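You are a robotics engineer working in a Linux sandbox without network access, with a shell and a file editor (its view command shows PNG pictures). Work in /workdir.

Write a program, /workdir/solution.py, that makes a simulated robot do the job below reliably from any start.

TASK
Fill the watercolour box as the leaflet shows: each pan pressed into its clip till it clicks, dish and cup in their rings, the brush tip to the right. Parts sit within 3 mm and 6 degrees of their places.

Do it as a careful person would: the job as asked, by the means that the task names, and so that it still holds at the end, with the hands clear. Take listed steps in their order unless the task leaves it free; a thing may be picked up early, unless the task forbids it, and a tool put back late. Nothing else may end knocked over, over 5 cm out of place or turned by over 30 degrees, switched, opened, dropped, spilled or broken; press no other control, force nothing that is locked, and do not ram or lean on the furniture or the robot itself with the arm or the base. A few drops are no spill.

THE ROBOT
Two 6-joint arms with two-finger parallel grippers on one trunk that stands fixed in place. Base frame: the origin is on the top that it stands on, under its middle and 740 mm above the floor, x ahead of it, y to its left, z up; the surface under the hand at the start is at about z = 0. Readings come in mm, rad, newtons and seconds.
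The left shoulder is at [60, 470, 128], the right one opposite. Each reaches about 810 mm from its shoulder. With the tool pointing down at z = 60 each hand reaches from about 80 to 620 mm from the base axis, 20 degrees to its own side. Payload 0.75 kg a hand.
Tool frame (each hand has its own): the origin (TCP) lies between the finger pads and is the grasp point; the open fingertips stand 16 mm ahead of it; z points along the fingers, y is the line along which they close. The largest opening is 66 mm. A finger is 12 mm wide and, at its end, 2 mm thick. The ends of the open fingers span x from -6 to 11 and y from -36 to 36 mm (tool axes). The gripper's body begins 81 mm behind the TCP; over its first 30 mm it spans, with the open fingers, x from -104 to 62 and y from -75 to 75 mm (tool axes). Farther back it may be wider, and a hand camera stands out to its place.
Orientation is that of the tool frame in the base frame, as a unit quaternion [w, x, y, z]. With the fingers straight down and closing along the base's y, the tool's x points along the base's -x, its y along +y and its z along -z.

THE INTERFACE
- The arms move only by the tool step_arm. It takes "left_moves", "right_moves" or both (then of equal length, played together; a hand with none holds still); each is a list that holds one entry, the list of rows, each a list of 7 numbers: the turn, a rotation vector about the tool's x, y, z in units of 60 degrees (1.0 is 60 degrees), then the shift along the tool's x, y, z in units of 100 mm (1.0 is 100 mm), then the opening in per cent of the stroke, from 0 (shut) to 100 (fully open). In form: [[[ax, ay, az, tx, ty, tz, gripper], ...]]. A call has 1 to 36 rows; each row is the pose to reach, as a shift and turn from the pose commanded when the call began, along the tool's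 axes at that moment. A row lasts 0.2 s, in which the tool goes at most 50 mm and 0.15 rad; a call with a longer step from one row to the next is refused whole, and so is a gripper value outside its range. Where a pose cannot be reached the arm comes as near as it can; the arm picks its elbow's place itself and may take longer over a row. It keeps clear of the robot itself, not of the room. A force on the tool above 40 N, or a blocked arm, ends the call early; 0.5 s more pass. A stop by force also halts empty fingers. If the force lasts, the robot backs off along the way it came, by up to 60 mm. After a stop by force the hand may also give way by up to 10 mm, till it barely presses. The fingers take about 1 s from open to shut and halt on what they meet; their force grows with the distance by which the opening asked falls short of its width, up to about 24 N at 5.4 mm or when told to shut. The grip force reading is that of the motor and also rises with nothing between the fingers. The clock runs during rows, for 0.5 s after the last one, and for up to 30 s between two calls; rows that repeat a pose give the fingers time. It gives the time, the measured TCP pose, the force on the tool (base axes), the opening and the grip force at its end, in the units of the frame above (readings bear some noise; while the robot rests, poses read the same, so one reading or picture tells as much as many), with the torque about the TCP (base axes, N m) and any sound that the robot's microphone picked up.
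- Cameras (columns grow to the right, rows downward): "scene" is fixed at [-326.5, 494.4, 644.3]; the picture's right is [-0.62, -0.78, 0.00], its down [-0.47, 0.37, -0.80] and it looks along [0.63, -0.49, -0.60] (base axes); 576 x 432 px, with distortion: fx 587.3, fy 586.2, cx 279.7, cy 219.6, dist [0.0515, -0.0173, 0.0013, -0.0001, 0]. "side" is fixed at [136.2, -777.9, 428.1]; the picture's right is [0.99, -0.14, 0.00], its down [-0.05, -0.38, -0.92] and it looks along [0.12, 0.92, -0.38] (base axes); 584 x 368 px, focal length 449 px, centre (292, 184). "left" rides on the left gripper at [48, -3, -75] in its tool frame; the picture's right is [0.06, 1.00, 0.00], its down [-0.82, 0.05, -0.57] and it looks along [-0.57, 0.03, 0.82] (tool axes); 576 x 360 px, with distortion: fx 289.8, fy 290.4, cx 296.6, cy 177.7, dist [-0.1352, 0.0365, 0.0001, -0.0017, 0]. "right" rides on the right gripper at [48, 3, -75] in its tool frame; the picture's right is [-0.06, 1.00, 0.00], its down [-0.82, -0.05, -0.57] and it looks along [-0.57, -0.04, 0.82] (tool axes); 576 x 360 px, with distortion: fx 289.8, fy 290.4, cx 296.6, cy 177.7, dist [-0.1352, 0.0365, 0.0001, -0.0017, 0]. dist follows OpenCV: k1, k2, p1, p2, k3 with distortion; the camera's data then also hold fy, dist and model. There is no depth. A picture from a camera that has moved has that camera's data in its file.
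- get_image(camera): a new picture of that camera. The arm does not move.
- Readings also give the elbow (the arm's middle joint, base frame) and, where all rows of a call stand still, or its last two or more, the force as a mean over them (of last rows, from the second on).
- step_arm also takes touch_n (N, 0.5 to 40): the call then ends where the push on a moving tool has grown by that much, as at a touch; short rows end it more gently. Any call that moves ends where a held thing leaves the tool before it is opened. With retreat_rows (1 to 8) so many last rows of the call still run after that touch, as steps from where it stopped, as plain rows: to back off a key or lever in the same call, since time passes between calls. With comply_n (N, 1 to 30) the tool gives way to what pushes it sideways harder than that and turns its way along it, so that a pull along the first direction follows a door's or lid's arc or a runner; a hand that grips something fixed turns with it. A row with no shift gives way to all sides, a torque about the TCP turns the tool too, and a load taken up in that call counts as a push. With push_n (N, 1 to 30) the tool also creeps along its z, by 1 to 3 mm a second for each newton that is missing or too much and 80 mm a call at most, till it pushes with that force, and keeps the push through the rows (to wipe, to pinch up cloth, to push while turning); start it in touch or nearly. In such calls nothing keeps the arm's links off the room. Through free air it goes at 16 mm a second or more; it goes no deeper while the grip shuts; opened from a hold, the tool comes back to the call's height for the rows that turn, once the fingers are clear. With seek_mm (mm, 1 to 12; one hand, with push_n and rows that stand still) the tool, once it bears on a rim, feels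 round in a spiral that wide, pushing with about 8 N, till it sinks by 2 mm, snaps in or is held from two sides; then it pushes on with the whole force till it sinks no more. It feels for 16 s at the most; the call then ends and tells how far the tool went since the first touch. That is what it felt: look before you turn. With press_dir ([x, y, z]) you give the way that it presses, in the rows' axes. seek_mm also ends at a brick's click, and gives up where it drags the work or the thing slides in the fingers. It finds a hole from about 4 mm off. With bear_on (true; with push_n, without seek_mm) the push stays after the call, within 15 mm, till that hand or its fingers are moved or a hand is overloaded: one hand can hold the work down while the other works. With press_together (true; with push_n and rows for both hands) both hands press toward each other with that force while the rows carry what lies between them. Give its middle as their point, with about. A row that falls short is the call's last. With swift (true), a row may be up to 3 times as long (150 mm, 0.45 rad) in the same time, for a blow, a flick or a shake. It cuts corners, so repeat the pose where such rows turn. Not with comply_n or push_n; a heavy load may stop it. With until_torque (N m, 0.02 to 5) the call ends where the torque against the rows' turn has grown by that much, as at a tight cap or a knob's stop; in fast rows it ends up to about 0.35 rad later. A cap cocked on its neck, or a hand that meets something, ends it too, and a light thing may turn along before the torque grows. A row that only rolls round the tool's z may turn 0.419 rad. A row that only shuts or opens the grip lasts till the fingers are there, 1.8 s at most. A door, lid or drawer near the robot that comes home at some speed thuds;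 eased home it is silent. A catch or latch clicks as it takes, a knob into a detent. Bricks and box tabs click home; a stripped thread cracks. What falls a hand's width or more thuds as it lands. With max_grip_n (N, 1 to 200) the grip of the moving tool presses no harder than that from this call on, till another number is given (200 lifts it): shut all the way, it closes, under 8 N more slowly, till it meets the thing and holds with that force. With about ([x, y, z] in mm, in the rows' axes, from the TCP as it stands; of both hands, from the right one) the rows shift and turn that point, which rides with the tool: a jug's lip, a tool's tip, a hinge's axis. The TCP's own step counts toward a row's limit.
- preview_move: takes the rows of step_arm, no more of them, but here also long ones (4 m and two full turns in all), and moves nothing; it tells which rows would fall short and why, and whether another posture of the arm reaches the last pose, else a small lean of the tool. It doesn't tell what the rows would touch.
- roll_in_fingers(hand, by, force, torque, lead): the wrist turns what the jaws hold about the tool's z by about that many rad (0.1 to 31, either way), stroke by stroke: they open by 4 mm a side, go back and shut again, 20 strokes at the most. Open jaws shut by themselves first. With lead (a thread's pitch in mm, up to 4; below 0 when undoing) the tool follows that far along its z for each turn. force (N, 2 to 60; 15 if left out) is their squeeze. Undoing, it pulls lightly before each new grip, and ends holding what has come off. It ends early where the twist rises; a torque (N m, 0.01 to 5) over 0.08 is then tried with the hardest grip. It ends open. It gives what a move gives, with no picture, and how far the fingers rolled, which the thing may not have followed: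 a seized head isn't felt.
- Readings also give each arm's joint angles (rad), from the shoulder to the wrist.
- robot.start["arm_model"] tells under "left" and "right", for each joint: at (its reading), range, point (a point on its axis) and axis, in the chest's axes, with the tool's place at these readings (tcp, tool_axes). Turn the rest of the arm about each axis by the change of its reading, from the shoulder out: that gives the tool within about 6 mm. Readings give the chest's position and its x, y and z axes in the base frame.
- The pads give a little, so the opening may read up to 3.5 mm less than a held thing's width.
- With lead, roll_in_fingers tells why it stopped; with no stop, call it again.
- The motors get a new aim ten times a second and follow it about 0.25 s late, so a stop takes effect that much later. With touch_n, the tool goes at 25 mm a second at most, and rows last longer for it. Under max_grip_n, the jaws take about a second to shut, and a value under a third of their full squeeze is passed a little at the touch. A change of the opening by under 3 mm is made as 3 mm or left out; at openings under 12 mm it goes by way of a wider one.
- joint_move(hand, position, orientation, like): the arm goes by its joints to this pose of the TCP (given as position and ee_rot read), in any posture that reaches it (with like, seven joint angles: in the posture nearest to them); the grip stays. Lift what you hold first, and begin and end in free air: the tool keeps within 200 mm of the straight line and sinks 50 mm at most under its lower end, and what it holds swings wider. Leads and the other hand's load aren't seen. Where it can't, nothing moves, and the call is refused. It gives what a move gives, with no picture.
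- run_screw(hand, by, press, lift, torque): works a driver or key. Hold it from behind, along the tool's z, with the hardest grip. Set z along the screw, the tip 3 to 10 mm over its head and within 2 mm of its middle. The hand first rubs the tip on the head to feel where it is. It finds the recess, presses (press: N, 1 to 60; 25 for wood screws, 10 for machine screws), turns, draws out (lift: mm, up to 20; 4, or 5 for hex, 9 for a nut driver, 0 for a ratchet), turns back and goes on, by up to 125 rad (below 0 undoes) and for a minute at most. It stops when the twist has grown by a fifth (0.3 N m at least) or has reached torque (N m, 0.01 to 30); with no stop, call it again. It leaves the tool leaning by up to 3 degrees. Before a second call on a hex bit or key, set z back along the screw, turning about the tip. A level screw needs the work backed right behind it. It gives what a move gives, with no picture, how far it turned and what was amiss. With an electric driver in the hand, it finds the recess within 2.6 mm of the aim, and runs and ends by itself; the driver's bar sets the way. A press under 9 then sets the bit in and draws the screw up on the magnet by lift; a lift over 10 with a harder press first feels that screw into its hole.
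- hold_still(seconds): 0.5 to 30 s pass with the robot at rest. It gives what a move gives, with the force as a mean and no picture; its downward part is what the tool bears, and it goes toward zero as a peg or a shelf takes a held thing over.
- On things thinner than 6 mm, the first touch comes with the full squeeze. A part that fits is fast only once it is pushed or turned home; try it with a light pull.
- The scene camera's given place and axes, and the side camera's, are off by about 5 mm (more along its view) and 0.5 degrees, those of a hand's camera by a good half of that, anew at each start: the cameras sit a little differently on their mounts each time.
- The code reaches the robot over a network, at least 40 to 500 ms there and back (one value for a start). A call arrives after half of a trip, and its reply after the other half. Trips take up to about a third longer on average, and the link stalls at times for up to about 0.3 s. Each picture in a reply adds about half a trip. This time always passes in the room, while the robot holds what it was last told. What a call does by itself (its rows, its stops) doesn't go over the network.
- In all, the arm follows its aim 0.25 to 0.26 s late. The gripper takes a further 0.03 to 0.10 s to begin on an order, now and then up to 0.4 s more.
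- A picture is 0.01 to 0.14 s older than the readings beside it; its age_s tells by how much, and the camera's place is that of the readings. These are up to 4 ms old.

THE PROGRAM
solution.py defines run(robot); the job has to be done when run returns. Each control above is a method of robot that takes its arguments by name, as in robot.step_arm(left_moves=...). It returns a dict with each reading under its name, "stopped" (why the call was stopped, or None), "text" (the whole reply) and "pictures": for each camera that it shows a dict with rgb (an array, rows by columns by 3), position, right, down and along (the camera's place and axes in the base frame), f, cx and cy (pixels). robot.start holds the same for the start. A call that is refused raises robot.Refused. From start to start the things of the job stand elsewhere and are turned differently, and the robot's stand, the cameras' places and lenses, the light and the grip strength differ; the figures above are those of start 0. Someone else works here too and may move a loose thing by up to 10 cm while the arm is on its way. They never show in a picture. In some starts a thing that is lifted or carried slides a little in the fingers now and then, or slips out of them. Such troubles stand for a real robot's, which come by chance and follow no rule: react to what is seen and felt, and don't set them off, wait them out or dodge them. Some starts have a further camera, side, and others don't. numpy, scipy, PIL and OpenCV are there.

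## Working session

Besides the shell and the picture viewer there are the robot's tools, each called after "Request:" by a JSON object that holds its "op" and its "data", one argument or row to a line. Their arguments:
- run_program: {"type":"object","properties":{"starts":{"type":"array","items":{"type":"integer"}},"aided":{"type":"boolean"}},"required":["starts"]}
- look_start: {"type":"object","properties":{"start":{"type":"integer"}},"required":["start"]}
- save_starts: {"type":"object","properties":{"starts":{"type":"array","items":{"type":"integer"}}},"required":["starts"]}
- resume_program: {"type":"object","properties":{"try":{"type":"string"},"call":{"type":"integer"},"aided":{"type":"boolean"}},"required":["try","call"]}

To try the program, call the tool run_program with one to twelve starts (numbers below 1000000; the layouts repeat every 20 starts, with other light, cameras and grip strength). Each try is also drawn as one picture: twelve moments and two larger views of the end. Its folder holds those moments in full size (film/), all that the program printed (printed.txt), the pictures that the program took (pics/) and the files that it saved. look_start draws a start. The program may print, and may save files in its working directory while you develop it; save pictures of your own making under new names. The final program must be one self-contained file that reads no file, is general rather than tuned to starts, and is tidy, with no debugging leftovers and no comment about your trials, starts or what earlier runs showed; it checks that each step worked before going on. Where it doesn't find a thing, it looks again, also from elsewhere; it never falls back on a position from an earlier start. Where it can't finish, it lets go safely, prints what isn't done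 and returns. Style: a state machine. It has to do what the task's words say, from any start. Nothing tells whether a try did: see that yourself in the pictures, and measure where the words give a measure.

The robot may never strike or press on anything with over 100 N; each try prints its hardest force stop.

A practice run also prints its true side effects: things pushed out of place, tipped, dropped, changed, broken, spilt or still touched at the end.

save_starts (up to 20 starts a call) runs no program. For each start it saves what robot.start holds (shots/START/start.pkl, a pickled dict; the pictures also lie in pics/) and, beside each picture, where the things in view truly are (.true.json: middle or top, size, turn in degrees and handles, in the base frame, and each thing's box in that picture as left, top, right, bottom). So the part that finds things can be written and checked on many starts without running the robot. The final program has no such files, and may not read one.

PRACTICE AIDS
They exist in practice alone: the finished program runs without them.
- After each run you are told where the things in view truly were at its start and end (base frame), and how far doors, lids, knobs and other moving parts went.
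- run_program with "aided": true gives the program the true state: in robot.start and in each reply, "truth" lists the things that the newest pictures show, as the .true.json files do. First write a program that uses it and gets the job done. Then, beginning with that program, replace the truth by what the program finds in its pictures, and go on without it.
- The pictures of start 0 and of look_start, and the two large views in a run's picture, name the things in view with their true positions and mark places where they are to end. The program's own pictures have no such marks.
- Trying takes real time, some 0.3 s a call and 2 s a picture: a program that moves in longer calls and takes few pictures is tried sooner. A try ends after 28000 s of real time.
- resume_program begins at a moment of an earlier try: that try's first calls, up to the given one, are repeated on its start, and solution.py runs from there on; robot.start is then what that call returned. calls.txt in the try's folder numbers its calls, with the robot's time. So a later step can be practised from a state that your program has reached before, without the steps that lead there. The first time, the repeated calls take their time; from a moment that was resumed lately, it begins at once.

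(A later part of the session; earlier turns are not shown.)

```bash
cd /workdir && cat src/d_things.py
```

```text
# ---------------------------------------------------------------- the things

# A thing's frame is at its middle, with z up as it sits in the box and x along its length.
PAN_HALF = np.array([15.0, 9.5, 6.0])
PAINT = np.array([13.75, 8.27, 6.0])
CORNERS = grid((-1, 1), (-1, 1), (-1, 1))
FERRULE, BUTT = -29.7, 76.5


def pan_lines():
    axes, outline = np.eye(3), []
    for k, first, second in product(range(3), (1, -1), (1, -1)):
        faces = np.array([first * axes[(k + 1) % 3], second * axes[(k + 2) % 3]])
        out, run = faces.sum(0), axes[k] * (PAN_HALF[k] - 1.2)
        middle = np.clip(out * PAN_HALF, (-14.75, -9.27, -5.0), (14.75, 9.27, 5.9))  # rounded edges
        outline.append((faces, line(middle - run, middle + run, out, -1, 1.0)))
    paint = []
    for k, side in product((0, 1), (1, -1)):
        middle, run = (side * axes[k] + Z) * PAINT, axes[1 - k] * (PAINT[1 - k] - 1.2)
        paint.append(line(middle - run, middle + run, side * axes[k], 1, 1.0))
    return outline, join(paint)


PAN_OUTLINE, PAINT_OUTLINE = pan_lines()


def pan_edges(eye):
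    """The outline, and within it the paint or the creases around the bottom."""
    parts = []
    for faces, edges in PAN_OUTLINE:
        facing = (faces @ eye - abs(faces) @ PAN_HALF) / np.linalg.norm(eye)
        if (facing > 0).sum() == 1:
            parts.append(edges)
        elif facing.min() > 0.2 and faces[:, 2].min() < 0:
            parts.append(edges._replace(bright=0 * edges.bright))
    return join(parts + [PAINT_OUTLINE] * int(unit(eye - PAINT * Z)[2] > 0.2))


def round_outline(eye, radius, half, bright):
    parts = []
    for end in (1, -1):
        ring = circle(end * half * Z, radius, bright, 90)
        outline = (ring.across @ eye > radius) != (end * eye[2] > half)
        parts.append(only(ring._replace(across=ring.across + end * Z), outline))
    off_axis = np.hypot(*eye[:2])
    for side in (1, -1) if off_axis > radius else ():
        out = turn(Z, heading(eye) + side * np.arccos(radius / off_axis))[:3, 0]
        parts.append(line(radius * out - (half - 1) * Z, radius * out + (half - 1) * Z, out, bright, 1.5))
    return parts


def dish_edges(eye):
    mouth = [circle(7.7 * Z, 21.6, 1, 70)] * int(unit(eye)[2] > 0.3)
    return join(round_outline(eye, 24.3, 7.7, -1) + mouth)


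def cup_outline(eye):
    return join(round_outline(eye, 16.4, 16.8, 1))


def cup_edges(eye):
    """The copper mirrors the table where it is seen at a glance, so there only the mouth counts."""
    outline, facing = cup_outline(eye), unit(eye - 17 * Z)[2]
    if facing < 0.2:
        return outline
    wall = only(outline, (outline.points[:, 2] < 14) & (facing < 0.8))
    return join([circle(16.8 * Z, 15.4, 1, 90), wall])


def brush_edges(eye):
    side = unit(np.cross(X, eye))
    near = np.cross(side, X)
    parts = [line(FERRULE * X + 4.4 * near - 2 * side, FERRULE * X + 4.4 * near + 2 * side, -X, 1, 0.4),
             line(BUTT * X - 1.5 * side, BUTT * X + 1.5 * side, X, 1, 0.4)]
    outline = ((-73, 1.8, -62, 4.2), (-61, 4.3, -54, 4.3), (-28, 4.8, 61, 4.8), (63, 4.6, 75, 2.95))
    for (a, first, b, last), s in product(outline, (1, -1)):
        parts.append(line(a * X + s * first * side, b * X + s * last * side, s * side, 1, 1.5))
    return join(parts)


def round_hull(radius, half):
    return np.concatenate([circle(z * Z, radius, 0, 16).points for z in (half, -half)])


# half: half its size; hull: points on its outside; edges, on_white: its model, and that over the box;
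# spins: the turns about z that leave it as it was; rests: the ways in which it can lie;
# depths: how far above its middle the fingers may end while it is put in the box, best first;
# beyond: how far past its middle they reach to set it down elsewhere.
Kind = namedtuple('Kind', 'name half hull edges on_white spins rests depths beyond')
UPRIGHT, OVER = np.eye(4), turn(X, np.pi)
ROUND_SPINS = [turn(Z, angle) for angle in np.arange(0, 360, 15) * DEG]
ROUND_RESTS = [UPRIGHT, OVER] + [spin @ turn(Y, np.pi / 2) for spin in ROUND_SPINS[::3]]
PAN_RESTS = [UPRIGHT, OVER] + [rest for s in (1, -1) for rest in (
    turn(X, s * np.pi / 2), turn(Z, np.pi / 2) @ turn(Y, s * np.pi / 2))]
BRUSH_HULL = grid(around(76, 9.5), (-5, 5), (-5, 5))
PAN = Kind('pan', PAN_HALF, CORNERS * PAN_HALF, pan_edges, pan_edges,
           ROUND_SPINS[::12], PAN_RESTS, (0.8,), -1.0)
DISH = Kind('dish', np.array([24.5, 24.5, 8.0]), round_hull(24.5, 8), dish_edges, dish_edges,
            ROUND_SPINS, ROUND_RESTS, (0.3,), 3.0)
CUP = Kind('cup', np.array([16.5, 16.5, 17.0]), round_hull(16.5, 17), cup_edges, cup_outline,
           ROUND_SPINS, ROUND_RESTS, (2.0, 8.0), 5.0)
BRUSH = Kind('brush', np.array([76.5, 5.0, 5.0]), BRUSH_HULL, brush_edges, brush_edges,
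             [UPRIGHT], [UPRIGHT], (-5.0, -3.5), 2.0)

# The leaflet's order: the far row of pans from the left, the near row, dish, cup and brush.
COLOURS = {'yellow': (230, 206, 28), 'orange': (231, 119, 22), 'red': (211, 36, 30),
           'pink': (228, 126, 156), 'violet': (120, 52, 142), 'blue': (48, 71, 175),
           'teal': (29, 160, 155), 'green': (53, 140, 38), 'brown': (130, 66, 30), 'black': (42, 37, 34)}
HOMES = {name: (PAN, shift(x, y, FLOOR + 6)) for name, (x, y) in zip(COLOURS, product(ROWS, COLUMNS))}
HOMES.update(dish=(DISH, shift(*DISH_RING, FLOOR + 8)), cup=(CUP, shift(*CUP_RING, FLOOR + 17)),
             brush=(BRUSH, shift(HOLDERS[0][0], 19.0, 27.0) @ turn(Z, np.pi / 2)))


class Thing:
    """A thing as it was seen: its pose, how well it fitted, how good that sight was, and its paint."""

    def __init__(self, kind, T, score=0.0, quality=0.0, paint=None):
        self.kind, self.T, self.score, self.quality, self.paint = kind, T, score, quality, paint
        self.side_views = None

    @property
    def middle(self):
        return self.T[:3, 3]

    @property
    def known(self):
        return self.kind is not PAN or self.paint is not None

    @property
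    def hull(self):
        return place(self.T, self.kind.hull)

    def is_at(self, point):
        """Whether a point lies within its footprint."""
        return (abs(place(inv(self.T), (*point[:2], self.middle[2]))) < self.kind.half + 4).all()


# ---------------------------------------------------------------- finding the things

LYING, TILTED = spread(np.array([6, 6, 0.8]), np.array([1.5, 1.5, 12])), spread(5, 12)
DISC = np.concatenate([circle((0, 0, 0), r, 0, int(30 * r)).points for r in (0.2, 0.4, 0.6, 0.78)])
Patch = namedtuple('Patch', 'look pixel length width yaw')


def vividness(rgb):
    return 1 - (rgb.min(-1) + 10) / (rgb.max(-1) + 10)


def patches(view):
    """The compact patches that stand out as white, as vivid or as a hole in white."""
    found = []
    for look, image, levels in (('vivid', vividness(view.rgb), np.arange(0.72, 0.3, -0.06)),
                                ('white', view.rgb.min(2), np.arange(60, 250, 10))):
        for level in levels:
            shown = ((image > level) & (view.mask == 0)).astype(np.uint8)
            contours, tree = cv2.findContours(shown, cv2.RETR_CCOMP, cv2.CHAIN_APPROX_SIMPLE)
            for index, contour in enumerate(contours):
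                area, hull, hole = cv2.contourArea(contour), cv2.convexHull(contour), tree[0, index, 3] >= 0
                if area < 100 or area < 0.8 * cv2.contourArea(hull) or (hole and look == 'vivid'):
                    continue
                flat = view.on_level(hull[:, 0], 22.0)[:, :2].astype(np.float32)
                middle, size, angle = cv2.minAreaRect(flat)
                patch = Patch('hole' if hole else look, view.project((*middle, 22.0)), max(size), min(size),
                              (angle + 90 * (size[1] > size[0])) * DEG)
                if not any(other.look == patch.look and np.hypot(*(other.pixel - patch.pixel)) < 3
                           and abs(other.width / patch.width - 1) < 0.2 for other in found):
                    found.append(patch)
    return found


def resting(view, table, kind, patch, rotation, spot=(0, 0, 0), lift=0.0):
    """The pose of a thing that lies on whatever is under it, with a spot of it on a patch."""
    T = turn(Z, patch.yaw) @ rotation
    spot, height = place(T, spot), lift - place(T, kind.hull)[:, 2].min()
    ground = table.ground(view.on_level([patch.pixel], BOARD_TOP + height + spot[2])[0] - spot)
    return shift(*(view.on_level([patch.pixel], ground + height + spot[2])[0] - spot)) @ T


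def guesses(view, table, patch):
    """What a patch may be: for each kind that has its size, the poses to try."""
    def sized(shortest, longest, narrowest, widest):
        return shortest < patch.length < longest and narrowest < patch.width < widest

    def lying(kind):
        return kind, [resting(view, table, kind, patch, rest) for rest in kind.rests]

    if patch.look != 'white' and sized(19, 34, 10, 22):
        yield PAN, [resting(view, table, PAN, patch, UPRIGHT, PAINT * Z)]
    if patch.look == 'white' and sized(18, 44, 9, 34):
        yield lying(PAN)
    if patch.look == 'white' and sized(43, 70, 15, 62):
        yield lying(DISH)
    if patch.look == 'vivid' and sized(28, 68, 26, 52):
        yield lying(CUP)
    if patch.look == 'vivid' and sized(55, 125, 6, 17):
        spots = (FERRULE + patch.length / 2, BUTT - patch.length / 2)
        yield BRUSH, [resting(view, table, BRUSH, patch, spin, x * X, lift)
                      for spin, x, lift in product(ROUND_SPINS[::12], spots, (0, 6))]


def merit(found):
    """The edges that were found, less those that are missing."""
    return found.count * (2 - 1 / max(found.score, 0.1))


def settled(T, noise):
    """The pose without a tilt that is too small to be real."""
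    k = abs(T[2, :3]).argmax()
    up = T[:3, k] * np.sign(T[2, k])
    tilt = between(up, Z)
    return T if tilt > noise else pose(turn(unit(np.cross(up, Z)), tilt)[:3, :3] @ T[:3, :3], T[:3, 3])


def end_seen(view, kind, T):
    """How clearly a thing's top (up to 1) or its bottom (down to -1) shows, and the colours there."""
    height = place(inv(T), view.eye)[2]
    pixels = view.project(place(T, (DISC + np.sign(height) * Z) * kind.half))
    usable = view.usable(pixels)
    if abs(height) < kind.half[2] or usable.mean() < 0.5:
        return 0.0, None
    narrowest = min(cv2.minAreaRect(pixels.astype(np.float32))[1])
    return np.sign(height) * np.clip((narrowest - 5) / 4, 0, 1), view.sample(pixels[None, usable])[0]


def painted(view, T, colours):
    """Above 0 where the end of a pan that has these colours is unlike its white rim."""
    ends = PAINT_OUTLINE.points * [1, 1, np.sign(place(inv(T), view.eye)[2])]
    across = view.sample(view.project(place(T, ends[:, None] + np.arange(-1, 3, 0.5)[:, None]
                                            * PAINT_OUTLINE.across[:, None])))
    rim = np.percentile(across[np.arange(len(across)), across.min(2).argmax(1)], 75, axis=0)
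    red, green, blue = (np.median(colours, axis=0) + 1) / (rim + 1)
    return max((0.9 - min(red, green, blue)) / 0.05, (min(red, blue) - green - 0.01) / 0.008)  # pink glares


def hollow(colours):
    """Above 0 where the end of the cup is uneven, or as red as copper mirrored in copper."""
    reddest = np.percentile((colours[:, 1] + 2) / (colours[:, 0] + 2), 10)
    darkest, brightest = np.percentile(colours[:, 0] + 1, (5, 90))
    return max(0.35 - reddest, (0.6 - darkest / brightest) / 2) / 0.07


def right_way_up(view, kind, T):
    """From -1 to 1, whether the end in view looks as it should: painted or hollow on top, else plain."""
    clear, colours = end_seen(view, kind, T)
    if colours is None or kind not in (PAN, CUP):
        return 0.0
    return clear * np.clip(painted(view, T, colours) if kind is PAN else hollow(colours), -1, 1)


def explain(view, table, kind, poses, least=0.68):
    """The thing that fits the picture best from these poses, or None. Only a step can tilt it."""
    def rating(found):
        return merit(found) + 6 * found.T[2, 2] + 100 * min(0.1, right_way_up(view, kind, found.T))

    distance = np.linalg.norm(poses[0][:3, 3] - view.eye)
    reaches = (min(12, int(1500 / distance)), 4, 3, 2, 2)
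    best = max((fit(view, kind.edges, T, turned(LYING, T), reaches) for T in poses), key=rating)
    uneven = table.uneven(kind, best.T[:3, 3])
    if uneven and 0.35 < best.score < 0.88:
        tilt = np.arctan(BOARD_TOP / kind.half[0] / 1.5)
        starts = [pose((turn(spin[:3, 0], tilt) @ best.T)[:3, :3], best.T[:3, 3]) for spin in ROUND_SPINS[::4]]
        tilted = max((fit(view, kind.edges, T, TILTED, (4,) + reaches[1:]) for T in starts), key=rating)
        best = tilted if tilted.score > max(0.8, best.score + 0.1) else best
    whole = len(kind.edges(place(inv(best.T), view.eye)).points)
    if best.score < least or best.count < 0.35 * whole:
        return None
    T = settled(best.T, 7 * DEG if uneven else np.pi)
    clear, colours = end_seen(view, kind, T)
    paint = np.median(colours, axis=0) if kind is PAN and clear > 0.3 and T[2, 2] > 0.65 else None
    telling = 1 if kind is BRUSH else 0.3 + 0.7 * abs(clear)
    return Thing(kind, T, best.score, telling * merit(best) / whole / distance, paint)


def triangulated(table, thing, views):
    """A thing's pose from several views, which tell its height better than one does."""
    T, cov = thing.T, turned(spread(4, np.array([3, 3, 6])), thing.T)
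    for view in views:
        found = fit(view, thing.kind.edges, T, cov, (8, 5, 3, 2, 2))
        if found.score < 0.7:
            return thing.T
        T, cov = found.T, found.cov + spread(0.3, 0.2)
    return settled(T, 4 * DEG if table.uneven(thing.kind, T[:3, 3]) else np.pi)


def found_again(view, table, thing):
    """A thing near the pose that it had before, or None."""
    shifts = grid(around(12, 1.5), around(12, 1.5), (0,), (0,), (0,), around(8, 4) * DEG)
    T = sweep([view], thing.kind.edges, thing.T, shifts @ adjoint(pose(thing.T[:3, :3])), 2.0)
    poses = [T, T @ OVER] if right_way_up(view, thing.kind, T) < -0.6 else [T]
    again = explain(view, table, thing.kind, poses, 0.55)
    if again is not None:
        again.quality = max(1.15 * again.quality, thing.quality * (again.score > 0.8))
    return again


def find_things(view, table, kinds, settled_things=(), inside=False):
    """The loose things in a view, besides those already made out; in the box only where inside is set."""
    found = list(settled_things)
    for patch in sorted(patches(view), key=lambda patch: patch.look == 'white'):
        point = view.on_level([patch.pixel], 22.0)[0]
        sure = [thing for thing in found if thing in settled_things or thing.score > 0.9 < thing.T[2, 2]]
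        if table.open_to_search(point, view.eye, inside) and not any(thing.is_at(point) for thing in sure):
            things = [explain(view, table, kind, poses)
                      for kind, poses in guesses(view, table, patch) if kind in kinds]
            found += [thing for thing in things if thing and table.has_room_for(thing)]
    return sifted(found)


def sifted(things):
    """Of things that were seen in the same place, the one that was seen best."""
    kept = []
    for thing in sorted(things, key=lambda thing: -thing.quality * (1 + thing.known)):
        same = [other for other in kept if other.is_at(thing.middle) or thing.is_at(other.middle)
                or other.kind is thing.kind is not PAN]
        if not same:
            kept.append(thing)
    return kept


def name_colours(paints):
    """Which colour each paint is, under the light that explains them all best."""
    casts = np.exp(grid(around(0.2, 0.1), [0], around(0.2, 0.1)))
    shades, sheens = grid(around(0.24, 0.08), (0, 12, 25, 45)).T[..., None]
    lit = np.exp(shades[..., None]) * (np.array(list(COLOURS.values())) + sheens[..., None])
    seen = np.log(np.array(paints) + 40.0)
    best = np.inf, None, None
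    for level, cast in product(np.exp(around(0.8, 0.1)), casts):
        misses = ((seen[:, None, None] - np.log(np.minimum(level * cast * lit, 255) + 40)) ** 2).sum(3)
        costs = (misses + 0.5 * shades ** 2 + 2e-5 * sheens ** 2).min(1)
        rows, columns = linear_sum_assignment(costs)
        total = costs[rows, columns].sum() + 0.3 * (np.log(cast) ** 2).sum() + 0.02 * np.log(level) ** 2
        if total < best[0]:
            best = total, costs, zip(rows, columns)
    return {list(COLOURS)[column]: row for row, column in best[2] if best[1][row, column] < 0.25}
```

```bash
cd /workdir && cat src/c_arm.py
```

```text
# ---------------------------------------------------------------- the arms

class Trouble(Exception):
    """A step didn't work out."""


class OutOfReach(Trouble):
    """The robot didn't let the hand go as far as it was told."""


class Arm:
    """One arm: where its tip truly is, and how to get it there against friction and sag."""

    JOINTS = [0, 1, 3, 4, 5, 6]
    # How far the readings may be off: the tool's seat, joint zeros, joint flex, the arm's foot.
    DOUBT = np.r_[[0.7] * 3, [0.005] * 3, [0.025] * 6, [0.02] * 6, [3.0] * 3, [0.008] * 3]
    STIFFNESS = np.array([215.0, 215.0, 215.0, 78.0, 78.0, 78.0]) * 1000

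    def __init__(self, robot, side):
        self.robot, self.side = robot, side
        start, model = robot.start, robot.start['arm_model'][side]
        chest = np.array(start['chest position'], float)
        self.zero = np.array(model['at'], float)[self.JOINTS]
        self.limits = np.array(model['range'], float)[self.JOINTS]
        self.pivots = np.array(model['point'], float)[self.JOINTS] + chest
        self.axes = unit(np.array(model['axis'], float)[self.JOINTS])
        self.flange = pose(nearest_rotation(np.array(model['tool_axes'], float).T), model['tcp'] + chest)
        self.shoulder = self.pivots[0]
        self.errors = np.zeros(len(self.DOUBT))
        # For each joint: where it comes to rest off its command, by an offset, sag and friction.
        self.slack = np.c_[np.zeros(6), [0, 15, 10, 0, 0, 0], [5.5, 13, 10, 3.5, 4, 6]] / 1000
        self.slack_cov = np.array([np.diag([2e-3, 1e-2, 3e-3]) ** 2] * 6)
        self.q = self.home = np.array(start[side + '_joint angles'], float)[self.JOINTS]
        self.opening, self.clicked, self.knows_mount, self.clarity = FULL_OPENING, False, False, 1.0
        self.take(start)
        self.command, self.goal, self.in_step = self.reading, self.tip, False
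        self.read_mount = inv(self.reading) @ camera_pose(start['pictures'][side])
        self.mount = inv(TIP) @ self.read_mount
        self.find_fingers(start['pictures'][side])

    # kinematics

    def chain(self, q):
        """The TCP's pose at these joint angles, and each joint's twist in the base frame."""
        R, p, pivots, axes = np.eye(3), np.zeros(3), np.zeros((6, 3)), np.zeros((6, 3))
        for j in range(6):
            pivots[j], axes[j] = R @ self.pivots[j] + p, R @ self.axes[j]
            R = R @ cv2.Rodrigues(self.axes[j] * (q[j] - self.zero[j]))[0]
            p = pivots[j] - R @ self.pivots[j]
        return pose(R, p) @ self.flange, np.r_[np.cross(pivots, axes).T, axes.T]

    def load(self, q):
        """How hard the weight of the hand pulls on each joint, about 1 at the most."""
        T, screws = self.chain(q)
        x, y, _ = place(T, (0, 0, -80))
        return -(screws[2] + screws[3] * y - screws[4] * x) / 500

    def true_chain(self, q):
        e = self.errors
        T, screws = self.chain(q + e[6:12] + e[12:18] * self.load(q))
        foot = shift(*self.shoulder) @ twist(e[18:]) @ shift(*-self.shoulder)
        return foot @ T @ TIP @ twist(e[:6]), screws

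    def error_twists(self):
        """How the tip moves with each of the errors, as twists in the base frame."""
        T, screws = self.true_chain(self.q)
        return np.c_[adjoint(T), screws, screws * self.load(self.q), adjoint(shift(*self.shoulder))]

    def solve(self, goal, q=None, chain=None):
        """The joint angles that bring the tip to a pose, or None."""
        chain = chain or self.true_chain
        if q is None:
            q = self.home.copy()
            swing = wrap(heading(goal[:3, 3] - self.shoulder) - heading(chain(q)[0][:3, 3] - self.shoulder))
            q[0] += swing * self.axes[0, 2]
            left = inv(chain(q)[0]) @ goal
            q[5] += (np.arctan2(left[1, 0] - left[0, 1], left[0, 0] + left[1, 1])
                     * (self.axes[5] @ self.flange[:3, 2]))
        scale = np.array([1, 1, 1, 200, 200, 200])
        for _ in range(25):
            T, screws = chain(q)
            miss = untwist(inv(T) @ goal) * scale
            if abs(miss).max() < 0.01:
                return np.r_[q[:5], wrap(q[5])]
            J = adjoint(inv(T)) @ screws * scale[:, None]
            step = np.linalg.solve(J.T @ J + np.eye(6), J.T @ miss)
            q = q + step / max(1, abs(step).max() / 0.35)
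        return None

    def room(self, goal):
        """How far, in rad, the arm stays from its limits and from full stretch at a pose."""
        q = self.solve(goal)
        if q is None:
            return -1.0
        return min((q - self.limits[:, 0]).min(), (self.limits[:, 1] - q).min(), q[2] - 0.3, q[4] - 0.3)

    # readings

    def take(self, reply):
        self.reply = reply
        for sound in re.findall('snap|click|pop', str(reply.get('heard'))):
            self.clicked = sound != 'pop'
        self.width = float(reply[self.side + '_gripper_width'])
        self.force = np.array(reply.get(self.side + '_mean force', reply[self.side + '_force']), float)
        self.q = np.array(reply[self.side + '_joint angles'], float)[self.JOINTS]
        self.read(pose(from_quaternion(reply[self.side + '_ee_rot']), reply[self.side + '_position']))

    def read(self, reading):
        self.reading = reading
        q = self.solve(reading, self.q, self.chain)
        self.q = self.q if q is None else q

    @property
    def tip(self):
        return self.true_chain(self.q)[0]

    def view_of(self, picture):
        view = View(picture, self.tip @ self.mount)
        view.mask = view.covering([place(self.tip, body) for body in gripper_shadow(self.width)], 2)
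        return view

    def look(self):
        picture = self.robot.get_image(camera=self.side)['pictures'][self.side]
        self.picture = picture  #D
        self.read(camera_pose(picture) @ inv(self.read_mount))
        if not self.knows_mount and self.width > FULL_OPENING - 2:
            self.find_fingers(picture)
        return self.view_of(picture)

    def find_fingers(self, picture):
        """Finds how the camera sits on the hand from the outline of the open fingers."""
        view, edges = View(picture, inv(TIP) @ self.read_mount), finger_edges(self.width)
        shifts = grid(around(7, 1), around(7, 1), around(7, 2), [0], [0], [0])
        start = sweep([view], lambda eye: edges, np.eye(4), shifts)
        found = fit(view, lambda eye: edges, np.eye(4), spread(3, 0.3), start=start)
        if found.score > 0.88:
            self.mount, self.knows_mount = inv(found.T) @ view.T, True

    # moving

    def resume(self):
        """Makes the pose that the robot counts its rows from a known one again, if it has been lost."""
        if self.in_step:
            return
        angles = np.insert(self.q, 2, 0.0)
        goal = self.chain(self.commanded(self.q, np.zeros(6)))[0]
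        self.take(self.robot.joint_move(hand=self.side, position=goal[:3, 3].tolist(),
                                        orientation=to_quaternion(goal), like=angles.tolist()))
        self.command, self.in_step = goal, not self.reply['stopped']

    def terms(self, q, way):
        return np.c_[np.ones(6), self.load(q), -way]

    def commanded(self, q, way):
        """The command under which joints that move that way come to rest at q."""
        return q - (self.slack * self.terms(q, way)).sum(1)

    def learn_slack(self, aimed, way, moved):
        for j, terms in enumerate(self.terms(aimed, way)):
            miss = self.q[j] - aimed[j]
            if abs(moved[j]) > 0.015 and abs(way[j]) == 1 and abs(miss) < 0.04:
                cov = self.slack_cov[j] + np.eye(3) * 4e-4 ** 2
                gain = cov @ terms / (terms @ cov @ terms + 3e-3 ** 2)
                self.slack[j] += gain * miss
                self.slack_cov[j] = cov - np.outer(gain, terms @ cov)

    def play(self, commands):
        """Sends TCP poses as rows, in as many calls as they need."""
        poses, last = [], self.command
        for T in commands:
            step = untwist(inv(last) @ T)
            count = int(max(np.linalg.norm(step[:3]) / 46, np.linalg.norm(step[3:]) / 0.145)) + 1
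            poses += [last @ twist(step * k / count) for k in range(1, count + 1)]
            last = T
        while poses:
            count = min(36, len(poses)) if len(poses) < 20 else min(20, len(poses) - 2)
            batch, poses = poses[:count], poses[count:]
            steps = [untwist(inv(self.command) @ T) for T in batch]
            rows = [[*(x[3:] / (60 * DEG)), *(x[:3] / 100), 100 * self.opening / FULL_OPENING] for x in steps]
            self.take(self.robot.step_arm(**{self.side + '_moves': [np.array(rows).tolist()]}))
            self.command = batch[-1]
            if self.reply['stopped'] or 'out of reach' in self.reply['text']:
                self.command, self.in_step = self.reading, False
                if self.reply['stopped']:
                    raise Trouble(f'the {self.side} arm was stopped: {self.reply["stopped"]}')
                if any(float(mm) > 1 for mm in re.findall(r'short by ([\d.]+) mm', self.reply['text'])):
                    raise OutOfReach(f'the {self.side} arm was held back')

    def path(self, goals, pace):
        """Joint angles and their ways along straight lines of the tip, about pace mm apart."""
        steps, q = [], self.q
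        for goal in goals:
            first, last = q, self.solve(goal)
            if last is None or (last < self.limits[:, 0]).any() or (last > self.limits[:, 1]).any():
                return None
            origin = self.true_chain(first)[0]
            length = np.linalg.norm(goal[:3, 3] - origin[:3, 3])
            swing = max(np.linalg.norm(untwist(inv(origin) @ goal)[3:]), abs(last - first)[3:].max())
            count = int(max(length, swing * 280) / pace) + 1
            for share in np.arange(1, count + 1) / count:
                rough = first + (last - first) * share
                T = self.true_chain(rough)[0]
                T[:3, 3] = origin[:3, 3] + (goal[:3, 3] - origin[:3, 3]) * share
                exact = self.solve(T, rough)
                exact = rough if exact is None or abs(exact - rough).max() > 1 else exact
                steps.append((exact, np.clip((exact - q) * count / 0.002, -1, 1)))
                q = exact
        return steps, last - first

    def move(self, *goals, pace=34.0, hold=0):
        self.goal, path = goals[-1], self.path(goals, pace)
        if path is None:
            raise OutOfReach(f'a pose is out of reach for the {self.side} arm')
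        steps, moved = path
        commands = [self.chain(self.commanded(q, way))[0] for q, way in steps]
        self.play(commands + commands[-1:] * hold)
        self.learn_slack(*steps[-1], moved)

    def reach(self, goal, sideways, upward, pace=8.0, moves=3):
        """Moves to a pose, and corrects the miss that friction leaves until it is within these bounds."""
        for _ in range(moves):
            self.move(goal, pace=pace)
            miss = self.miss(goal)
            note('   reach', miss)  #D
            if np.hypot(*miss[:2]) < sideways and abs(miss[2]) < upward:
                return
        if np.linalg.norm(miss) > 5:
            raise Trouble(f'the {self.side} arm fell short')

    def press(self, point, force):
        """Pushes down on a point that the hand touches, by winding up each soft joint for its share."""
        wind = force * self.true_chain(self.q)[1].T @ np.r_[-Z, np.cross(Z, point)] / self.STIFFNESS
        loose = self.commanded(self.q, np.clip(wind / 0.003, -1, 1))
        self.play([self.chain(loose + wind * share)[0] for share in (0.5, 1, 1, 1)])

    def miss(self, goal):
        return goal[:3, 3] - self.tip[:3, 3]

    def grip(self, opening):
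        self.opening = opening
        self.play([self.command])

    def aimed(self, point, yaw, lean, distance):
        """The pose from which the camera has a point in the free upper half of its picture."""
        spot = self.mount[:3, 3] + distance * np.array([-np.sin(20 * DEG), 0, np.cos(20 * DEG)])
        return downward(point, yaw, lean) @ shift(*-spot)


class Calibration:
    """A Kalman filter for the errors of both arms and for the place of the box."""

    def __init__(self, arms):
        self.arms = arms
        self.box = shift(250, -40, 0)
        self.cov = np.diag(np.r_[Arm.DOUBT, Arm.DOUBT, 100, 100, 0.3] ** 2)
        self.level = np.eye(6)[:, [0, 1, 5]]

    def columns(self, arm):
        return np.arange(len(Arm.DOUBT)) + len(Arm.DOUBT) * self.arms.index(arm)

    def loosen(self, mm, degrees):
        self.cov[-3:, -3:] += np.diag([mm, mm, degrees * DEG]) ** 2

    def expect(self, arm, box):
        """How the box's seen pose depends on the unknowns, and how far off it may be."""
        H = np.zeros((6, len(self.cov)))
        H[:, self.columns(arm)] = -adjoint(inv(box)) @ arm.error_twists()
        H[:, -3:] = self.level
        to_box = adjoint(inv(box) @ arm.tip)
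        return H, H @ self.cov @ H.T + to_box @ spread(0.5, 0.15) @ to_box.T

    def measure(self, arm, view, box, start):
        S = self.expect(arm, box)[1]
        outline = fit(view, rim_edges, box, S, (14, 10, 6, 4), start=start)
        return fit(view, box_edges, box, S, (4, 3, 2, 2), start=outline.T)

    def track(self, arm, view):
        """The box in a view, searched for around its expected place."""
        values, vectors = np.linalg.eigh(self.expect(arm, self.box)[1])
        random = np.random.default_rng(0).normal(size=(1500, 6)) * np.sqrt(values) @ vectors.T
        starts = self.box, sweep([view], box_edges, self.box, random, 2.5)
        return max((self.measure(arm, view, self.box, T) for T in starts), key=lambda f: f.count)

    def search(self, arm, view):
        """The box anywhere in a view; its expected place is moved there if it is found."""
        tries = [(T, self.measure(arm, view, T, T)) for T in box_guesses(view, self.box[:3, 3])]
        guess, found = max(tries, key=lambda item: item[1].count)
        if self.sure(found):
            self.box = guess
        return guess, found

    @staticmethod
    def sure(found):
        return found.score > 0.42 and found.count > 130

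    def update(self, arm, found):
        H, S = self.expect(arm, self.box)
        seen = untwist(inv(self.box) @ found.T)
        gain = self.cov @ H.T @ np.linalg.inv(S)
        change = gain @ seen
        self.cov = self.cov - gain @ (S - found.cov) @ gain.T
        self.cov += np.diag(np.r_[Arm.DOUBT, Arm.DOUBT, 20, 20, 0.03] ** 2) * (seen[3:] @ seen[3:]) / 4
        for each in self.arms:
            each.errors = each.errors + change[self.columns(each)]
        self.box = self.box @ twist(self.level @ change[-3:])
```

```bash
cd /workdir && cat src/e_plan.py; cat dev/hook.py
```

```text
# ---------------------------------------------------------------- the table

def hand_points(opening):
    """Points on the outside of the hand, in the tip's frame, and the room that each needs."""
    points = [(x, side * y, -back, 0.6 + 0.05 * back)
              for back in (0, 4, 9, 16, 25, 36, 50, 70) for side in (1, -1)
              for x in (-5 - 0.35 * back, 0, 5 + 0.2 * back)
              for y in (opening / 2 + 0.05 * back, opening / 2 + 2 + 0.43 * back)]
    return np.r_[points, grid(np.linspace(-107, 59, 9), around(75, 25), [-97], [7]),
                 grid((-107, -24, 59), (-75, 0, 75), [-135], [7]), grid([62], around(24, 12), [-79], [7]),
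                 grid((-55, 55), (-55, 55), (-180, -240), [7])]


def distances(points, solids):
    """From each point to the nearest of the boxes, given as pose and half size; below 0 inside."""
    frames, halves = (np.array(each, float) for each in zip(*solids))
    outside = abs((points - frames[:, None, :3, 3]) @ frames[:, :3, :3]) - halves[:, None]
    return (np.linalg.norm(np.maximum(outside, 0), axis=2) + np.minimum(outside.max(2), 0)).min(0)


def raised(T, height):
    """The tip's pose drawn back upward, in the plane between the fingers."""
    up = unit(Z - T[2, 1] * T[:3, 1])
    return shift(*up * height) @ T


def at_least(T, z):
    return shift(0, 0, max(0.0, z - T[2, 3])) @ T


class Table:
    """What is known to stand on the table."""

    def __init__(self, calibration):
        self.calibration = calibration
        self.board = self.leaflet = None
        self.loose, self.seated, self.views = [], {}, []
        self.shunned = []
        self.robot_parts = [(shift(0, 0, 0), (48, 48, 45)), (shift(0, 0, 0), (28, 28, 800))]
        for arm in calibration.arms:
            self.robot_parts += [(shift(*arm.shoulder[:2], 0), half) for half in ((90, 90, 20), (68, 68, 150))]

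    @property
    def box(self):
        return self.calibration.box

    def seated_hulls(self, box):
        return [place(box @ HOMES[name][1], thing.kind.hull) for name, thing in self.seated.items()]

    def find_board_and_leaflet(self):
        """The board lies under the box, and the leaflet stands behind the board."""
        def locate(views, model, T, reach):
            for xs, ys, yaws in 2 * [(around(reach, 3), [0], around(10, 1)), ([0], around(120, 4), [0])] + [
                    (around(4, 1), around(4, 2), around(1, 0.25))]:
                T = sweep(views, model, T, grid(xs, ys, [0], [0], [0], np.multiply(yaws, DEG)), 2.0)
                reach = 12
            return T

        beside = place(self.box, grid(around(80, 10), np.r_[-300:-115:10, 120:305:10], [BOARD_TOP]))
        stained = list(filter(None, (view.stained(beside) for view in self.views)))
        self.board = locate(stained, board_edges, shift(*self.box[:2, 3], 0), 60)
        self.leaflet = locate(self.views, leaflet_edges, self.board @ shift(BOARD_HALF[0] + 70, 0, 0), 54)

    def in_box(self, point):
        return (abs(place(inv(self.box), point)[:2]) < BOX_HALF).all()

    def on_board(self, points, inset=0.0):
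        return (abs(place(inv(self.board), points)[..., :2]) < BOARD_HALF - inset).all()

    def ground(self, point):
        """The height of what carries a thing at that point."""
        if self.in_box(point):
            x, y, _ = place(inv(self.box), point)
            return RAIL if x > ROWS[1] - 20 and y > COLUMNS[-1] - 16 else FLOOR
        return BOARD_TOP if self.on_board(point) else 0.0

    def uneven(self, kind, point):
        """Whether there is a step or another thing for a thing at that point to lean on."""
        reach = max(kind.half[:2]) + 5
        others = [thing for thing in self.loose if not thing.is_at(point)]
        return (self.in_box(point)
                or any(self.ground(spot) != self.ground(point) for spot in circle(point, reach, 0, 12).points)
                or any(distances(point, [(thing.T, thing.kind.half)]) < reach - 4 for thing in others))

    def open_to_search(self, point, eye, inside):
        """Whether a patch that is seen at a point can be a loose thing."""
        sight = unit(eye - point)
        x, y, _ = place(inv(self.leaflet), point)
        if self.in_box(point):
            tops = [place(self.box @ HOMES[name][1], thing.kind.half * Z) for name, thing in self.seated.items()]
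            return inside and sight[2] > 0.75 and all(np.linalg.norm(np.cross(top - point, sight)) > 8
                                                      for top in tops)
        return (sight[2] > 0.55 and (x < -5 or abs(y) > LEAFLET_HALF[0] + 5)
                and distances(point, self.robot_parts) > 0 and -60 < point[0] < 620 and abs(point[1]) < 620)

    def has_room_for(self, thing):
        """Whether a thing isn't a picture on the leaflet, a seated thing or an empty clip or ring."""
        x, y, _ = place(inv(self.leaflet), thing.middle)
        white = thing.kind is DISH or not thing.known
        homes = [place(self.box, home[:3, 3]) for name, (_, home) in HOMES.items()
                 if white or name in self.seated]
        return ((x < -3 or abs(y) > LEAFLET_HALF[0])
                and all(np.hypot(*(home - thing.middle)[:2]) > 9 for home in homes))

    def floors(self):
        floors = [(shift(0, 0, -50), (2000, 2000, 50))]
        return floors if self.board is None else floors + [(self.board, (*BOARD_HALF, BOARD_TOP))]

    def obstacles(self, but=None):
        solids = self.robot_parts + [(self.box, (*BOX_HALF, RIM))]
        solids += [(self.box @ shift(x, y, 22), (8, 3, 7)) for x, y in HOLDERS]
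        solids += [(thing.T, thing.kind.half) for thing in self.loose if thing is not but]
        solids += [(self.box @ HOMES[name][1], thing.kind.half) for name, thing in self.seated.items()]
        if self.leaflet is not None:
            face = self.leaflet @ turn(Y, LEAFLET_LEAN) @ shift(22, 0, LEAFLET_HALF[1])
            solids.append((face, (27, *LEAFLET_HALF + 10)))
        return solids

    def ease(self, arm, T, opening, but):
        """How easily a hand gets to a pose: 1 at best, and below 0 where it can't."""
        if any((abs(untwist(inv(bad) @ T)) < [25, 25, 35, 0.2, 0.2, 0.2]).all() for bad in self.shunned):
            return -1.0
        points, solids = hand_points(opening), self.floors() + self.obstacles(but)
        placed, clear = place(T, points[:, :3]), []
        for slack in (1.5, 5.0):
            clear.append(all((distances(placed + slack * way, solids) > points[:, 3]).all()
                             for way in (X, -X, Y, -Y)))
            if not clear[0]:
                return -1.0
        return min(1.0 if clear[1] else 0.6, (arm.room(T) - 0.05) / 0.25)

    def route(self, arm, goal, held=None):
        """Poses that lead up, over and down to a goal: the lowest way that leaves room."""
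        points = np.r_[hand_points(max(arm.width, arm.opening)), np.zeros((0, 4)) if held is None else
                       np.c_[held, np.zeros(len(held))]]
        solids, best = self.floors() + self.obstacles(), (-np.inf, None)
        for height, inward in product((50, 70, 100, 150, 220), (False, True)):
            ends = [at_least(T, height) for T in (arm.tip, goal)]
            middle = [shift(np.clip(T[0, 3], 190, 270) - T[0, 3], 0, 0) @ T for T in ends if inward]
            poses = [ends[0], *middle, ends[1], goal]
            path = arm.path(poses[:-1], 45)
            if path is None:
                continue
            tips = [arm.true_chain(q)[0] for q, _ in path[0]]
            room = min((distances(place(T, points[:, :3]), solids) - points[:, 3]).min()
                       for T in tips if T[2, 3] > height - 1)
            if room > 12:
                return poses
            if room > best[0] + 2:
                best = room, poses
        note('   tight route', best[0])  #D
        if best[0] < -3:
            arm.goal = goal
            raise OutOfReach('no free way leads there')
        return best[1]


# ---------------------------------------------------------------- planning grips

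# pick: the tip's pose at the thing; hold: the thing's pose in the tip's frame; width: how wide it
# is there; opening: how far the fingers open for it; goal: its pose in the box, or else on the board.
Plan = namedtuple('Plan', 'pick hold width opening goal into_box')
LEANS = np.array([-20, -10, -28, 0, 10, 20]) * DEG
STEEPEST = (-35 * DEG, 45 * DEG)


def openings(kind, grasp):
    """How wide a thing is in a grasp, and the openings for it, the roomier first."""
    width = 2 * abs(grasp[:3, 1]) @ kind.half
    return [(width, min(width + gap, FULL_OPENING)) for gap in (15, 8) if width + 8 < FULL_OPENING]


def points_down(T):
    return T[2, 2] < -0.65 and abs(T[2, 1]) < 0.65


def plan_into_box(table, arm, thing, home):
    """The easiest grip in which a thing can be both picked up and put in its place, or None."""
    def easiest(poses, grasp, opening, near):
        tips = [(T, T @ grasp) for T in poses]
        rated = [(table.ease(arm, tip, opening, thing), between(tip[:3, 0], near[:3, 0]), T)
                 for T, tip in tips if points_down(tip)]
        ease, _, T = max(rated, key=lambda item: item[0] - 0.03 * item[1], default=(-1.0, 0, None))
        return ease, T

    kind, best = thing.kind, (0.0, None)
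    ways = (90 * DEG,) if kind is not BRUSH else (0.0, np.pi)
    for (rank, depth), lean, way in product(enumerate(kind.depths), LEANS, ways):
        grasp = downward((0, 0, depth + 5 * abs(np.sin(lean))), way, lean)
        for narrow, (width, opening) in enumerate(openings(kind, grasp)):
            liking = 2.0 - abs(lean - LEANS[0]) - 0.25 * rank - 0.3 * narrow
            if liking + 1 <= best[0]:
                continue
            put, goal = easiest([table.box @ home @ spin for spin in kind.spins], grasp, width + 8, arm.tip)
            if put < 0:
                continue
            pick, T = easiest([thing.T @ spin for spin in kind.spins], grasp, opening, goal @ grasp)
            if pick >= 0 and liking + min(pick, put) > best[0]:
                plan = Plan(T @ grasp, inv(grasp), width, opening, inv(table.box) @ goal, True)
                best = liking + min(pick, put), plan
    return best[1]


def free_spots(table, near, but):
    """The places on the board with nothing around them, the nearest first."""
    spots = place(table.board, grid(around(105, 21), around(315, 21), [BOARD_TOP]))
    spots = spots[distances(spots, table.obstacles(but)) > 42]
    return spots[np.argsort(np.linalg.norm(spots - near, axis=1))]


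def set_down_pose(table, arm, thing, hold, lean, opening):
    """Where on the board a held thing can be let go with the tool at that lean, or None."""
    hull = place(hold, thing.kind.hull)
    handy = (thing.middle + (*arm.shoulder[:2] * [0, 0.45] + [280, 0], BOARD_TOP)) / 2
    for spot in free_spots(table, handy, thing)[:60:3]:
        tips = []
        for yaw in around(165, 30) * DEG:
            T = downward(spot, yaw, lean)
            T = shift(0, 0, BOARD_TOP + 0.5 - place(T, hull)[:, 2].min()) @ T
            outline = place(T, hull)
            if table.on_board(outline, 10) and distances(outline, table.obstacles(thing)).min() > 15:
                tips.append((table.ease(arm, T, opening, thing), T))
        ease, T = max(tips, key=lambda item: item[0], default=(-1.0, None))
        if ease > 0.5:
            return T @ hold
    return None


def tipping(kind, grasp, quarters):
    """To lay a gripped thing down so many quarter turns from upright: the lean to let go at,
    and the tilt then left, as a share of the tilt from which it would fall back."""
    roll = np.arctan2(-grasp[2, 0], -grasp[2, 2])
    wanted = roll - np.sign(roll) * quarters * np.pi / 2
    lean = np.clip(wanted, *STEEPEST)
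    balance = np.arctan2(abs(np.cross(Z, grasp[:3, 1])) @ kind.half, kind.half[2])
    return lean, abs(wanted - lean) / (np.pi / 2 - balance if quarters == 1 else balance)


def plan_set_down(table, arm, thing):
    """A grip that sets a thing down in a free place, a quarter turn nearer to upright if that can be."""
    kind, options = thing.kind, []
    lies = round(between(thing.T[:3, 2], Z) / (np.pi / 2))
    for way, roll in product(around(135, 90) + 45, np.arange(-180, 180, 5) * DEG):
        grasp = downward((0, 0, 0), way * DEG, roll) @ shift(0, 0, kind.beyond)
        for quarters, spin in product({lies, max(lies - 1, 0)}, kind.spins):
            lean, tilt = tipping(kind, grasp, quarters)
            pick = thing.T @ spin @ grasp
            for narrow, (width, opening) in enumerate(openings(kind, grasp)):
                if tilt < 0.68 and points_down(pick):
                    cost = 10 * quarters + 1.5 * tilt + 2 * abs(pick[2, 1]) + 0.4 * abs(pick[2, 0] + 0.1)
                    options.append((cost + 0.3 * narrow - width / 100, pick, inv(grasp), width, opening, lean))
    for _, pick, hold, width, opening, lean in sorted(options, key=lambda option: option[0]):
        if table.ease(arm, pick, opening, thing) >= 0:
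            goal = set_down_pose(table, arm, thing, hold, lean, opening)
            if goal is not None:
                return Plan(pick, hold, width, opening, goal, False)
    return None


# ---- development harness (not part of the final program)
import pickle as _pickle, traceback as _tb, time as _time
_LOG=[]; _DBG=[]; _STATE={}
np.set_printoptions(suppress=True,linewidth=220,precision=2)
def tw(T): return (untwist(T)*[1,1,1,57.3,57.3,57.3]).round(2)
def note(*a):
    s=f"[{len(_LOG)} t={_STATE.get('clock',0)}] "+' '.join(str(round(x,2)) if isinstance(x,float) else str(x) for x in a); _DBG.append(s)
    if _STATE.get('echo'): print(s)
class _Logged:
    def __init__(s,robot):
        s._r=robot; s.start=robot.start; s.Refused=robot.Refused; s.old=[]; s.true={}
        if RESUME:
            s.start,old=_pickle.load(open(f'/workdir/runs/{RESUME[0]}/log.pkl','rb')); s.old=old[:RESUME[1]]
        _STATE['start']=s.start
    def track(s,name,kw,r):
        if isinstance(r,tuple): return
        for side in('left','right'):
            if name=='joint_move' and kw['hand']==side: s.true[side]=pose(from_quaternion(kw['orientation']),kw['position'])
            if name=='step_arm' and side+'_moves' in kw and side in s.true:
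                x=np.array(kw[side+'_moves'][0][-1]); s.true[side]=s.true[side]@twist(np.r_[x[3:6]*100,x[:3]*60*DEG])
                if r['stopped']: s.true[side]=pose(from_quaternion(r[side+'_ee_rot']),r[side+'_position'])
    def fix(s,name,kw):
        for side in list(s.true):
            if name=='joint_move' and kw['hand']==side: del s.true[side]
            elif name=='step_arm' and side+'_moves' in kw:
                D=inv(s.true.pop(side))@_ARMS[side].command; rows=[]
                for x in np.array(kw[side+'_moves'][0]):
                    y=untwist(D@twist(np.r_[x[3:6]*100,x[:3]*60*DEG])); rows.append([float(v) for v in(*(y[3:]/(60*DEG)),*(y[:3]/100),x[6])])
                kw[side+'_moves']=[rows]; note('resumed',side,tw(D))
    def __getattr__(s,name):
        def call(**kw):
            if len(_LOG)>CAP+(RESUME[1] if RESUME else 0): raise RuntimeError('call cap')
            try:
                if s.old:
                    n,kw,r=s.old.pop(0); assert n==name,('replay diverged',len(_LOG),n,name); s.track(n,kw,r)
                    if isinstance(r,tuple): raise s._r.Refused(r[1])
                else:
                    s.fix(name,kw); r=getattr(s._r,name)(**kw)
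            except s._r.Refused as e:
                _LOG.append((name,kw,('refused',str(e)))); note('REFUSED',name,e); raise
            _LOG.append((name,kw,r)); _STATE['clock']=r.get('clock',_STATE.get('clock')); 
            if 'truth' in r and r['truth']: _STATE['truth']=r['truth']
            for l in r['text'].split('\n'):
                if l and not l.startswith(('left_','right_','left joints','right joints','chest','clock','stops so')) and name!='get_image' and name!='preview_move': note('  text:',l[:200])
            return r
        return call
_run=run; _ARMS={}; _init=Arm.__init__
def _reg(s,robot,side): _init(s,robot,side); _ARMS[side]=s
Arm.__init__=_reg
RESUME=None; CAP=720
def run(robot):
    try: _run(_Logged(robot))
    except Exception:
        note(_tb.format_exc()); print(_tb.format_exc()[-900:])
    finally:
        if not _STATE.get('replay'):
            _pickle.dump((_STATE['start'],_LOG),open('log.pkl','wb')); open('dbg.txt','w').write('\n'.join(_DBG)+'\n')
```

```bash
cd /workdir && cat tmp/dbg.sh; cat runs/015_start8/printed.txt | head -40; grep -n "==" runs/015_start8/dbg.txt | awk '{print $1,$4,$5}' | sed 's/^[0-9]*:\[//' | tr '\n' ';' | cut -c1-6000
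```

```text
#!/bin/bash
# dbg.sh run from to : compact log
awk -v a=$2 -v b=$3 '{n=substr($1,2)+0; if(n>=a&&n<=b) print}' runs/$1/dbg.txt | grep -vE "${4:-reach|text:|saw pan.*\]$}" | sed -E 's/ t=[0-9.]+\]/]/; s/ +/ /g; s/\[ /[/g' | cut -c1-190
red: it is not seated yet
red: the left arm fell short
brown: the left arm was stopped: stopped in row 14 (left hand): the held thing left the tool; the commanded pose is now the measured one
brown: there is no way to grip it where it lies
solution.py", line 1886, in run
    try: _run(_Logged(robot))
         ~~~~^^^^^^^^^^^^^^^^
  File "solution.py", line 1832, in run
    Job(robot).run()
    ~~~~~~~~~~~~~~^^
  File "solution.py", line 1380, in run
    state = state()
  File "solution.py", line 1738, in release
    self.arm.grip(self.plan.width + 8)
    ~~~~~~~~~~~~~^^^^^^^^^^^^^^^^^^^^^
  File "solution.py", line 1018, in grip
    self.play([self.command])
    ~~~~~~~~~^^^^^^^^^^^^^^^^
  File "solution.py", line 957, in play
    self.take(self.robot.step_arm(**{self.side + '_moves': [np.array(rows).tolist()]}))
              ~~~~~~~~~~~~~~~~~~~^^^^^^^^^^^^^^^^^^^^^^^^^^^^^^^^^^^^^^^^^^^^^^^^^^^^^
  File "solution.py", line 1866, in call
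    if len(_LOG)>CAP+(RESUME[1] if RESUME else 0): raise RuntimeError('call cap')
                                                   ^^^^^^^^^^^^^^^^^^^^^^^^^^^^^^
RuntimeError: call cap

0 choose None;0 calibrate None;2 find_box None;5 choose None;5 calibrate None;20 survey None;28 choose None;28 calibrate None;46 survey None;58 choose None;58 plan_grip yellow;58 approach yellow;61 grip yellow;65 carry yellow;69 insert yellow;73 press yellow;74 release yellow;76 check yellow;80 choose yellow;80 plan_grip orange;80 approach orange;84 grip orange;90 carry orange;94 insert orange;99 press orange;100 release orange;102 check orange;106 choose orange;106 plan_grip red;106 approach red;109 grip red;118 carry red;121 insert red;128 press red;132 release red;134 check red;138 press_on_top red;142 check red;145 choose red;145 examine red;148 choose red;148 plan_grip red;148 approach red;150 grip red;157 recover red;160 look_around red;160 choose red;160 plan_grip red;160 approach red;163 grip red;172 carry red;174 insert red;179 press red;180 release red;182 check red;186 choose red;186 plan_grip pink;186 approach pink;190 grip pink;194 set_down pink;199 look_around pink;202 choose pink;202 plan_grip pink;202 approach pink;204 grip pink;208 carry pink;211 insert pink;218 press pink;219 release pink;221 check pink;225 choose pink;225 plan_grip violet;225 approach violet;227 grip violet;231 carry violet;233 insert violet;239 press violet;240 release violet;242 check violet;246 choose violet;246 plan_grip blue;246 approach blue;249 grip blue;253 set_down blue;258 look_around blue;261 choose blue;261 plan_grip blue;261 approach blue;263 grip blue;267 set_down blue;273 look_around blue;276 choose blue;276 plan_grip blue;276 approach blue;278 grip blue;282 set_down blue;288 look_around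 blue;291 choose blue;291 plan_grip blue;291 approach blue;294 grip blue;298 set_down blue;303 look_around blue;306 choose blue;306 plan_grip blue;306 approach blue;309 grip blue;313 set_down blue;318 look_around blue;321 choose blue;321 plan_grip blue;321 approach blue;323 grip blue;327 set_down blue;333 look_around blue;336 choose blue;336 plan_grip blue;336 approach blue;339 grip blue;343 set_down blue;348 look_around blue;351 choose blue;351 plan_grip blue;351 approach blue;353 grip blue;357 set_down blue;363 look_around blue;366 choose blue;366 plan_grip blue;366 approach blue;368 grip blue;372 set_down blue;378 look_around blue;381 choose blue;381 plan_grip blue;381 approach blue;383 grip blue;387 set_down blue;393 look_around blue;396 choose blue;396 plan_grip blue;396 approach blue;398 grip blue;402 set_down blue;408 look_around blue;411 choose blue;411 plan_grip blue;411 approach blue;413 grip blue;417 set_down blue;423 look_around blue;426 choose blue;426 plan_grip blue;426 approach blue;429 grip blue;433 set_down blue;438 look_around blue;441 choose blue;441 plan_grip blue;441 approach blue;443 grip blue;447 set_down blue;453 look_around blue;456 choose blue;456 plan_grip blue;456 approach blue;459 grip blue;463 set_down blue;468 look_around blue;471 choose blue;471 plan_grip blue;471 approach blue;474 grip blue;478 set_down blue;483 look_around blue;486 choose blue;486 plan_grip blue;486 approach blue;489 grip blue;493 set_down blue;498 look_around blue;501 choose blue;501 plan_grip blue;501 approach blue;504 grip blue;508 set_down blue;513 look_around blue;516 choose blue;516 plan_grip blue;516 approach blue;518 grip blue;522 set_down blue;528 look_around blue;531 choose blue;531 plan_grip blue;531 approach blue;534 grip blue;538 set_down blue;543 look_around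 blue;546 choose blue;546 plan_grip teal;546 approach teal;548 grip teal;552 carry teal;554 insert teal;561 press teal;562 release teal;564 check teal;567 choose teal;567 plan_grip green;567 approach green;570 grip green;574 carry green;576 insert green;582 press green;583 release green;585 check green;589 choose green;589 examine brown;592 choose brown;592 plan_grip brown;592 approach brown;595 grip brown;599 carry brown;603 recover brown;606 look_around brown;608 choose brown;608 examine brown;610 choose brown;610 plan_grip brown;610 choose brown;610 plan_grip brown;610 choose brown;610 examine brown;613 choose brown;613 plan_grip brown;613 approach brown;616 choose brown;616 examine brown;618 choose brown;618 examine brown;622 choose brown;622 plan_grip brown;622 approach brown;626 choose brown;626 plan_grip brown;626 approach brown;630 choose brown;630 survey brown;640 choose brown;640 examine brown;642 choose brown;642 plan_grip brown;642 approach brown;644 grip brown;653 carry brown;655 insert brown;659 press brown;660 release brown;662 check brown;666 choose brown;666 survey black;678 choose black;678 plan_grip black;678 approach black;680 grip black;684 carry black;686 insert black;691 press black;692 release black;694 check black;698 choose black;698 plan_grip dish;700 approach dish;702 grip dish;709 carry dish;711 insert dish;720 release dish;
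```

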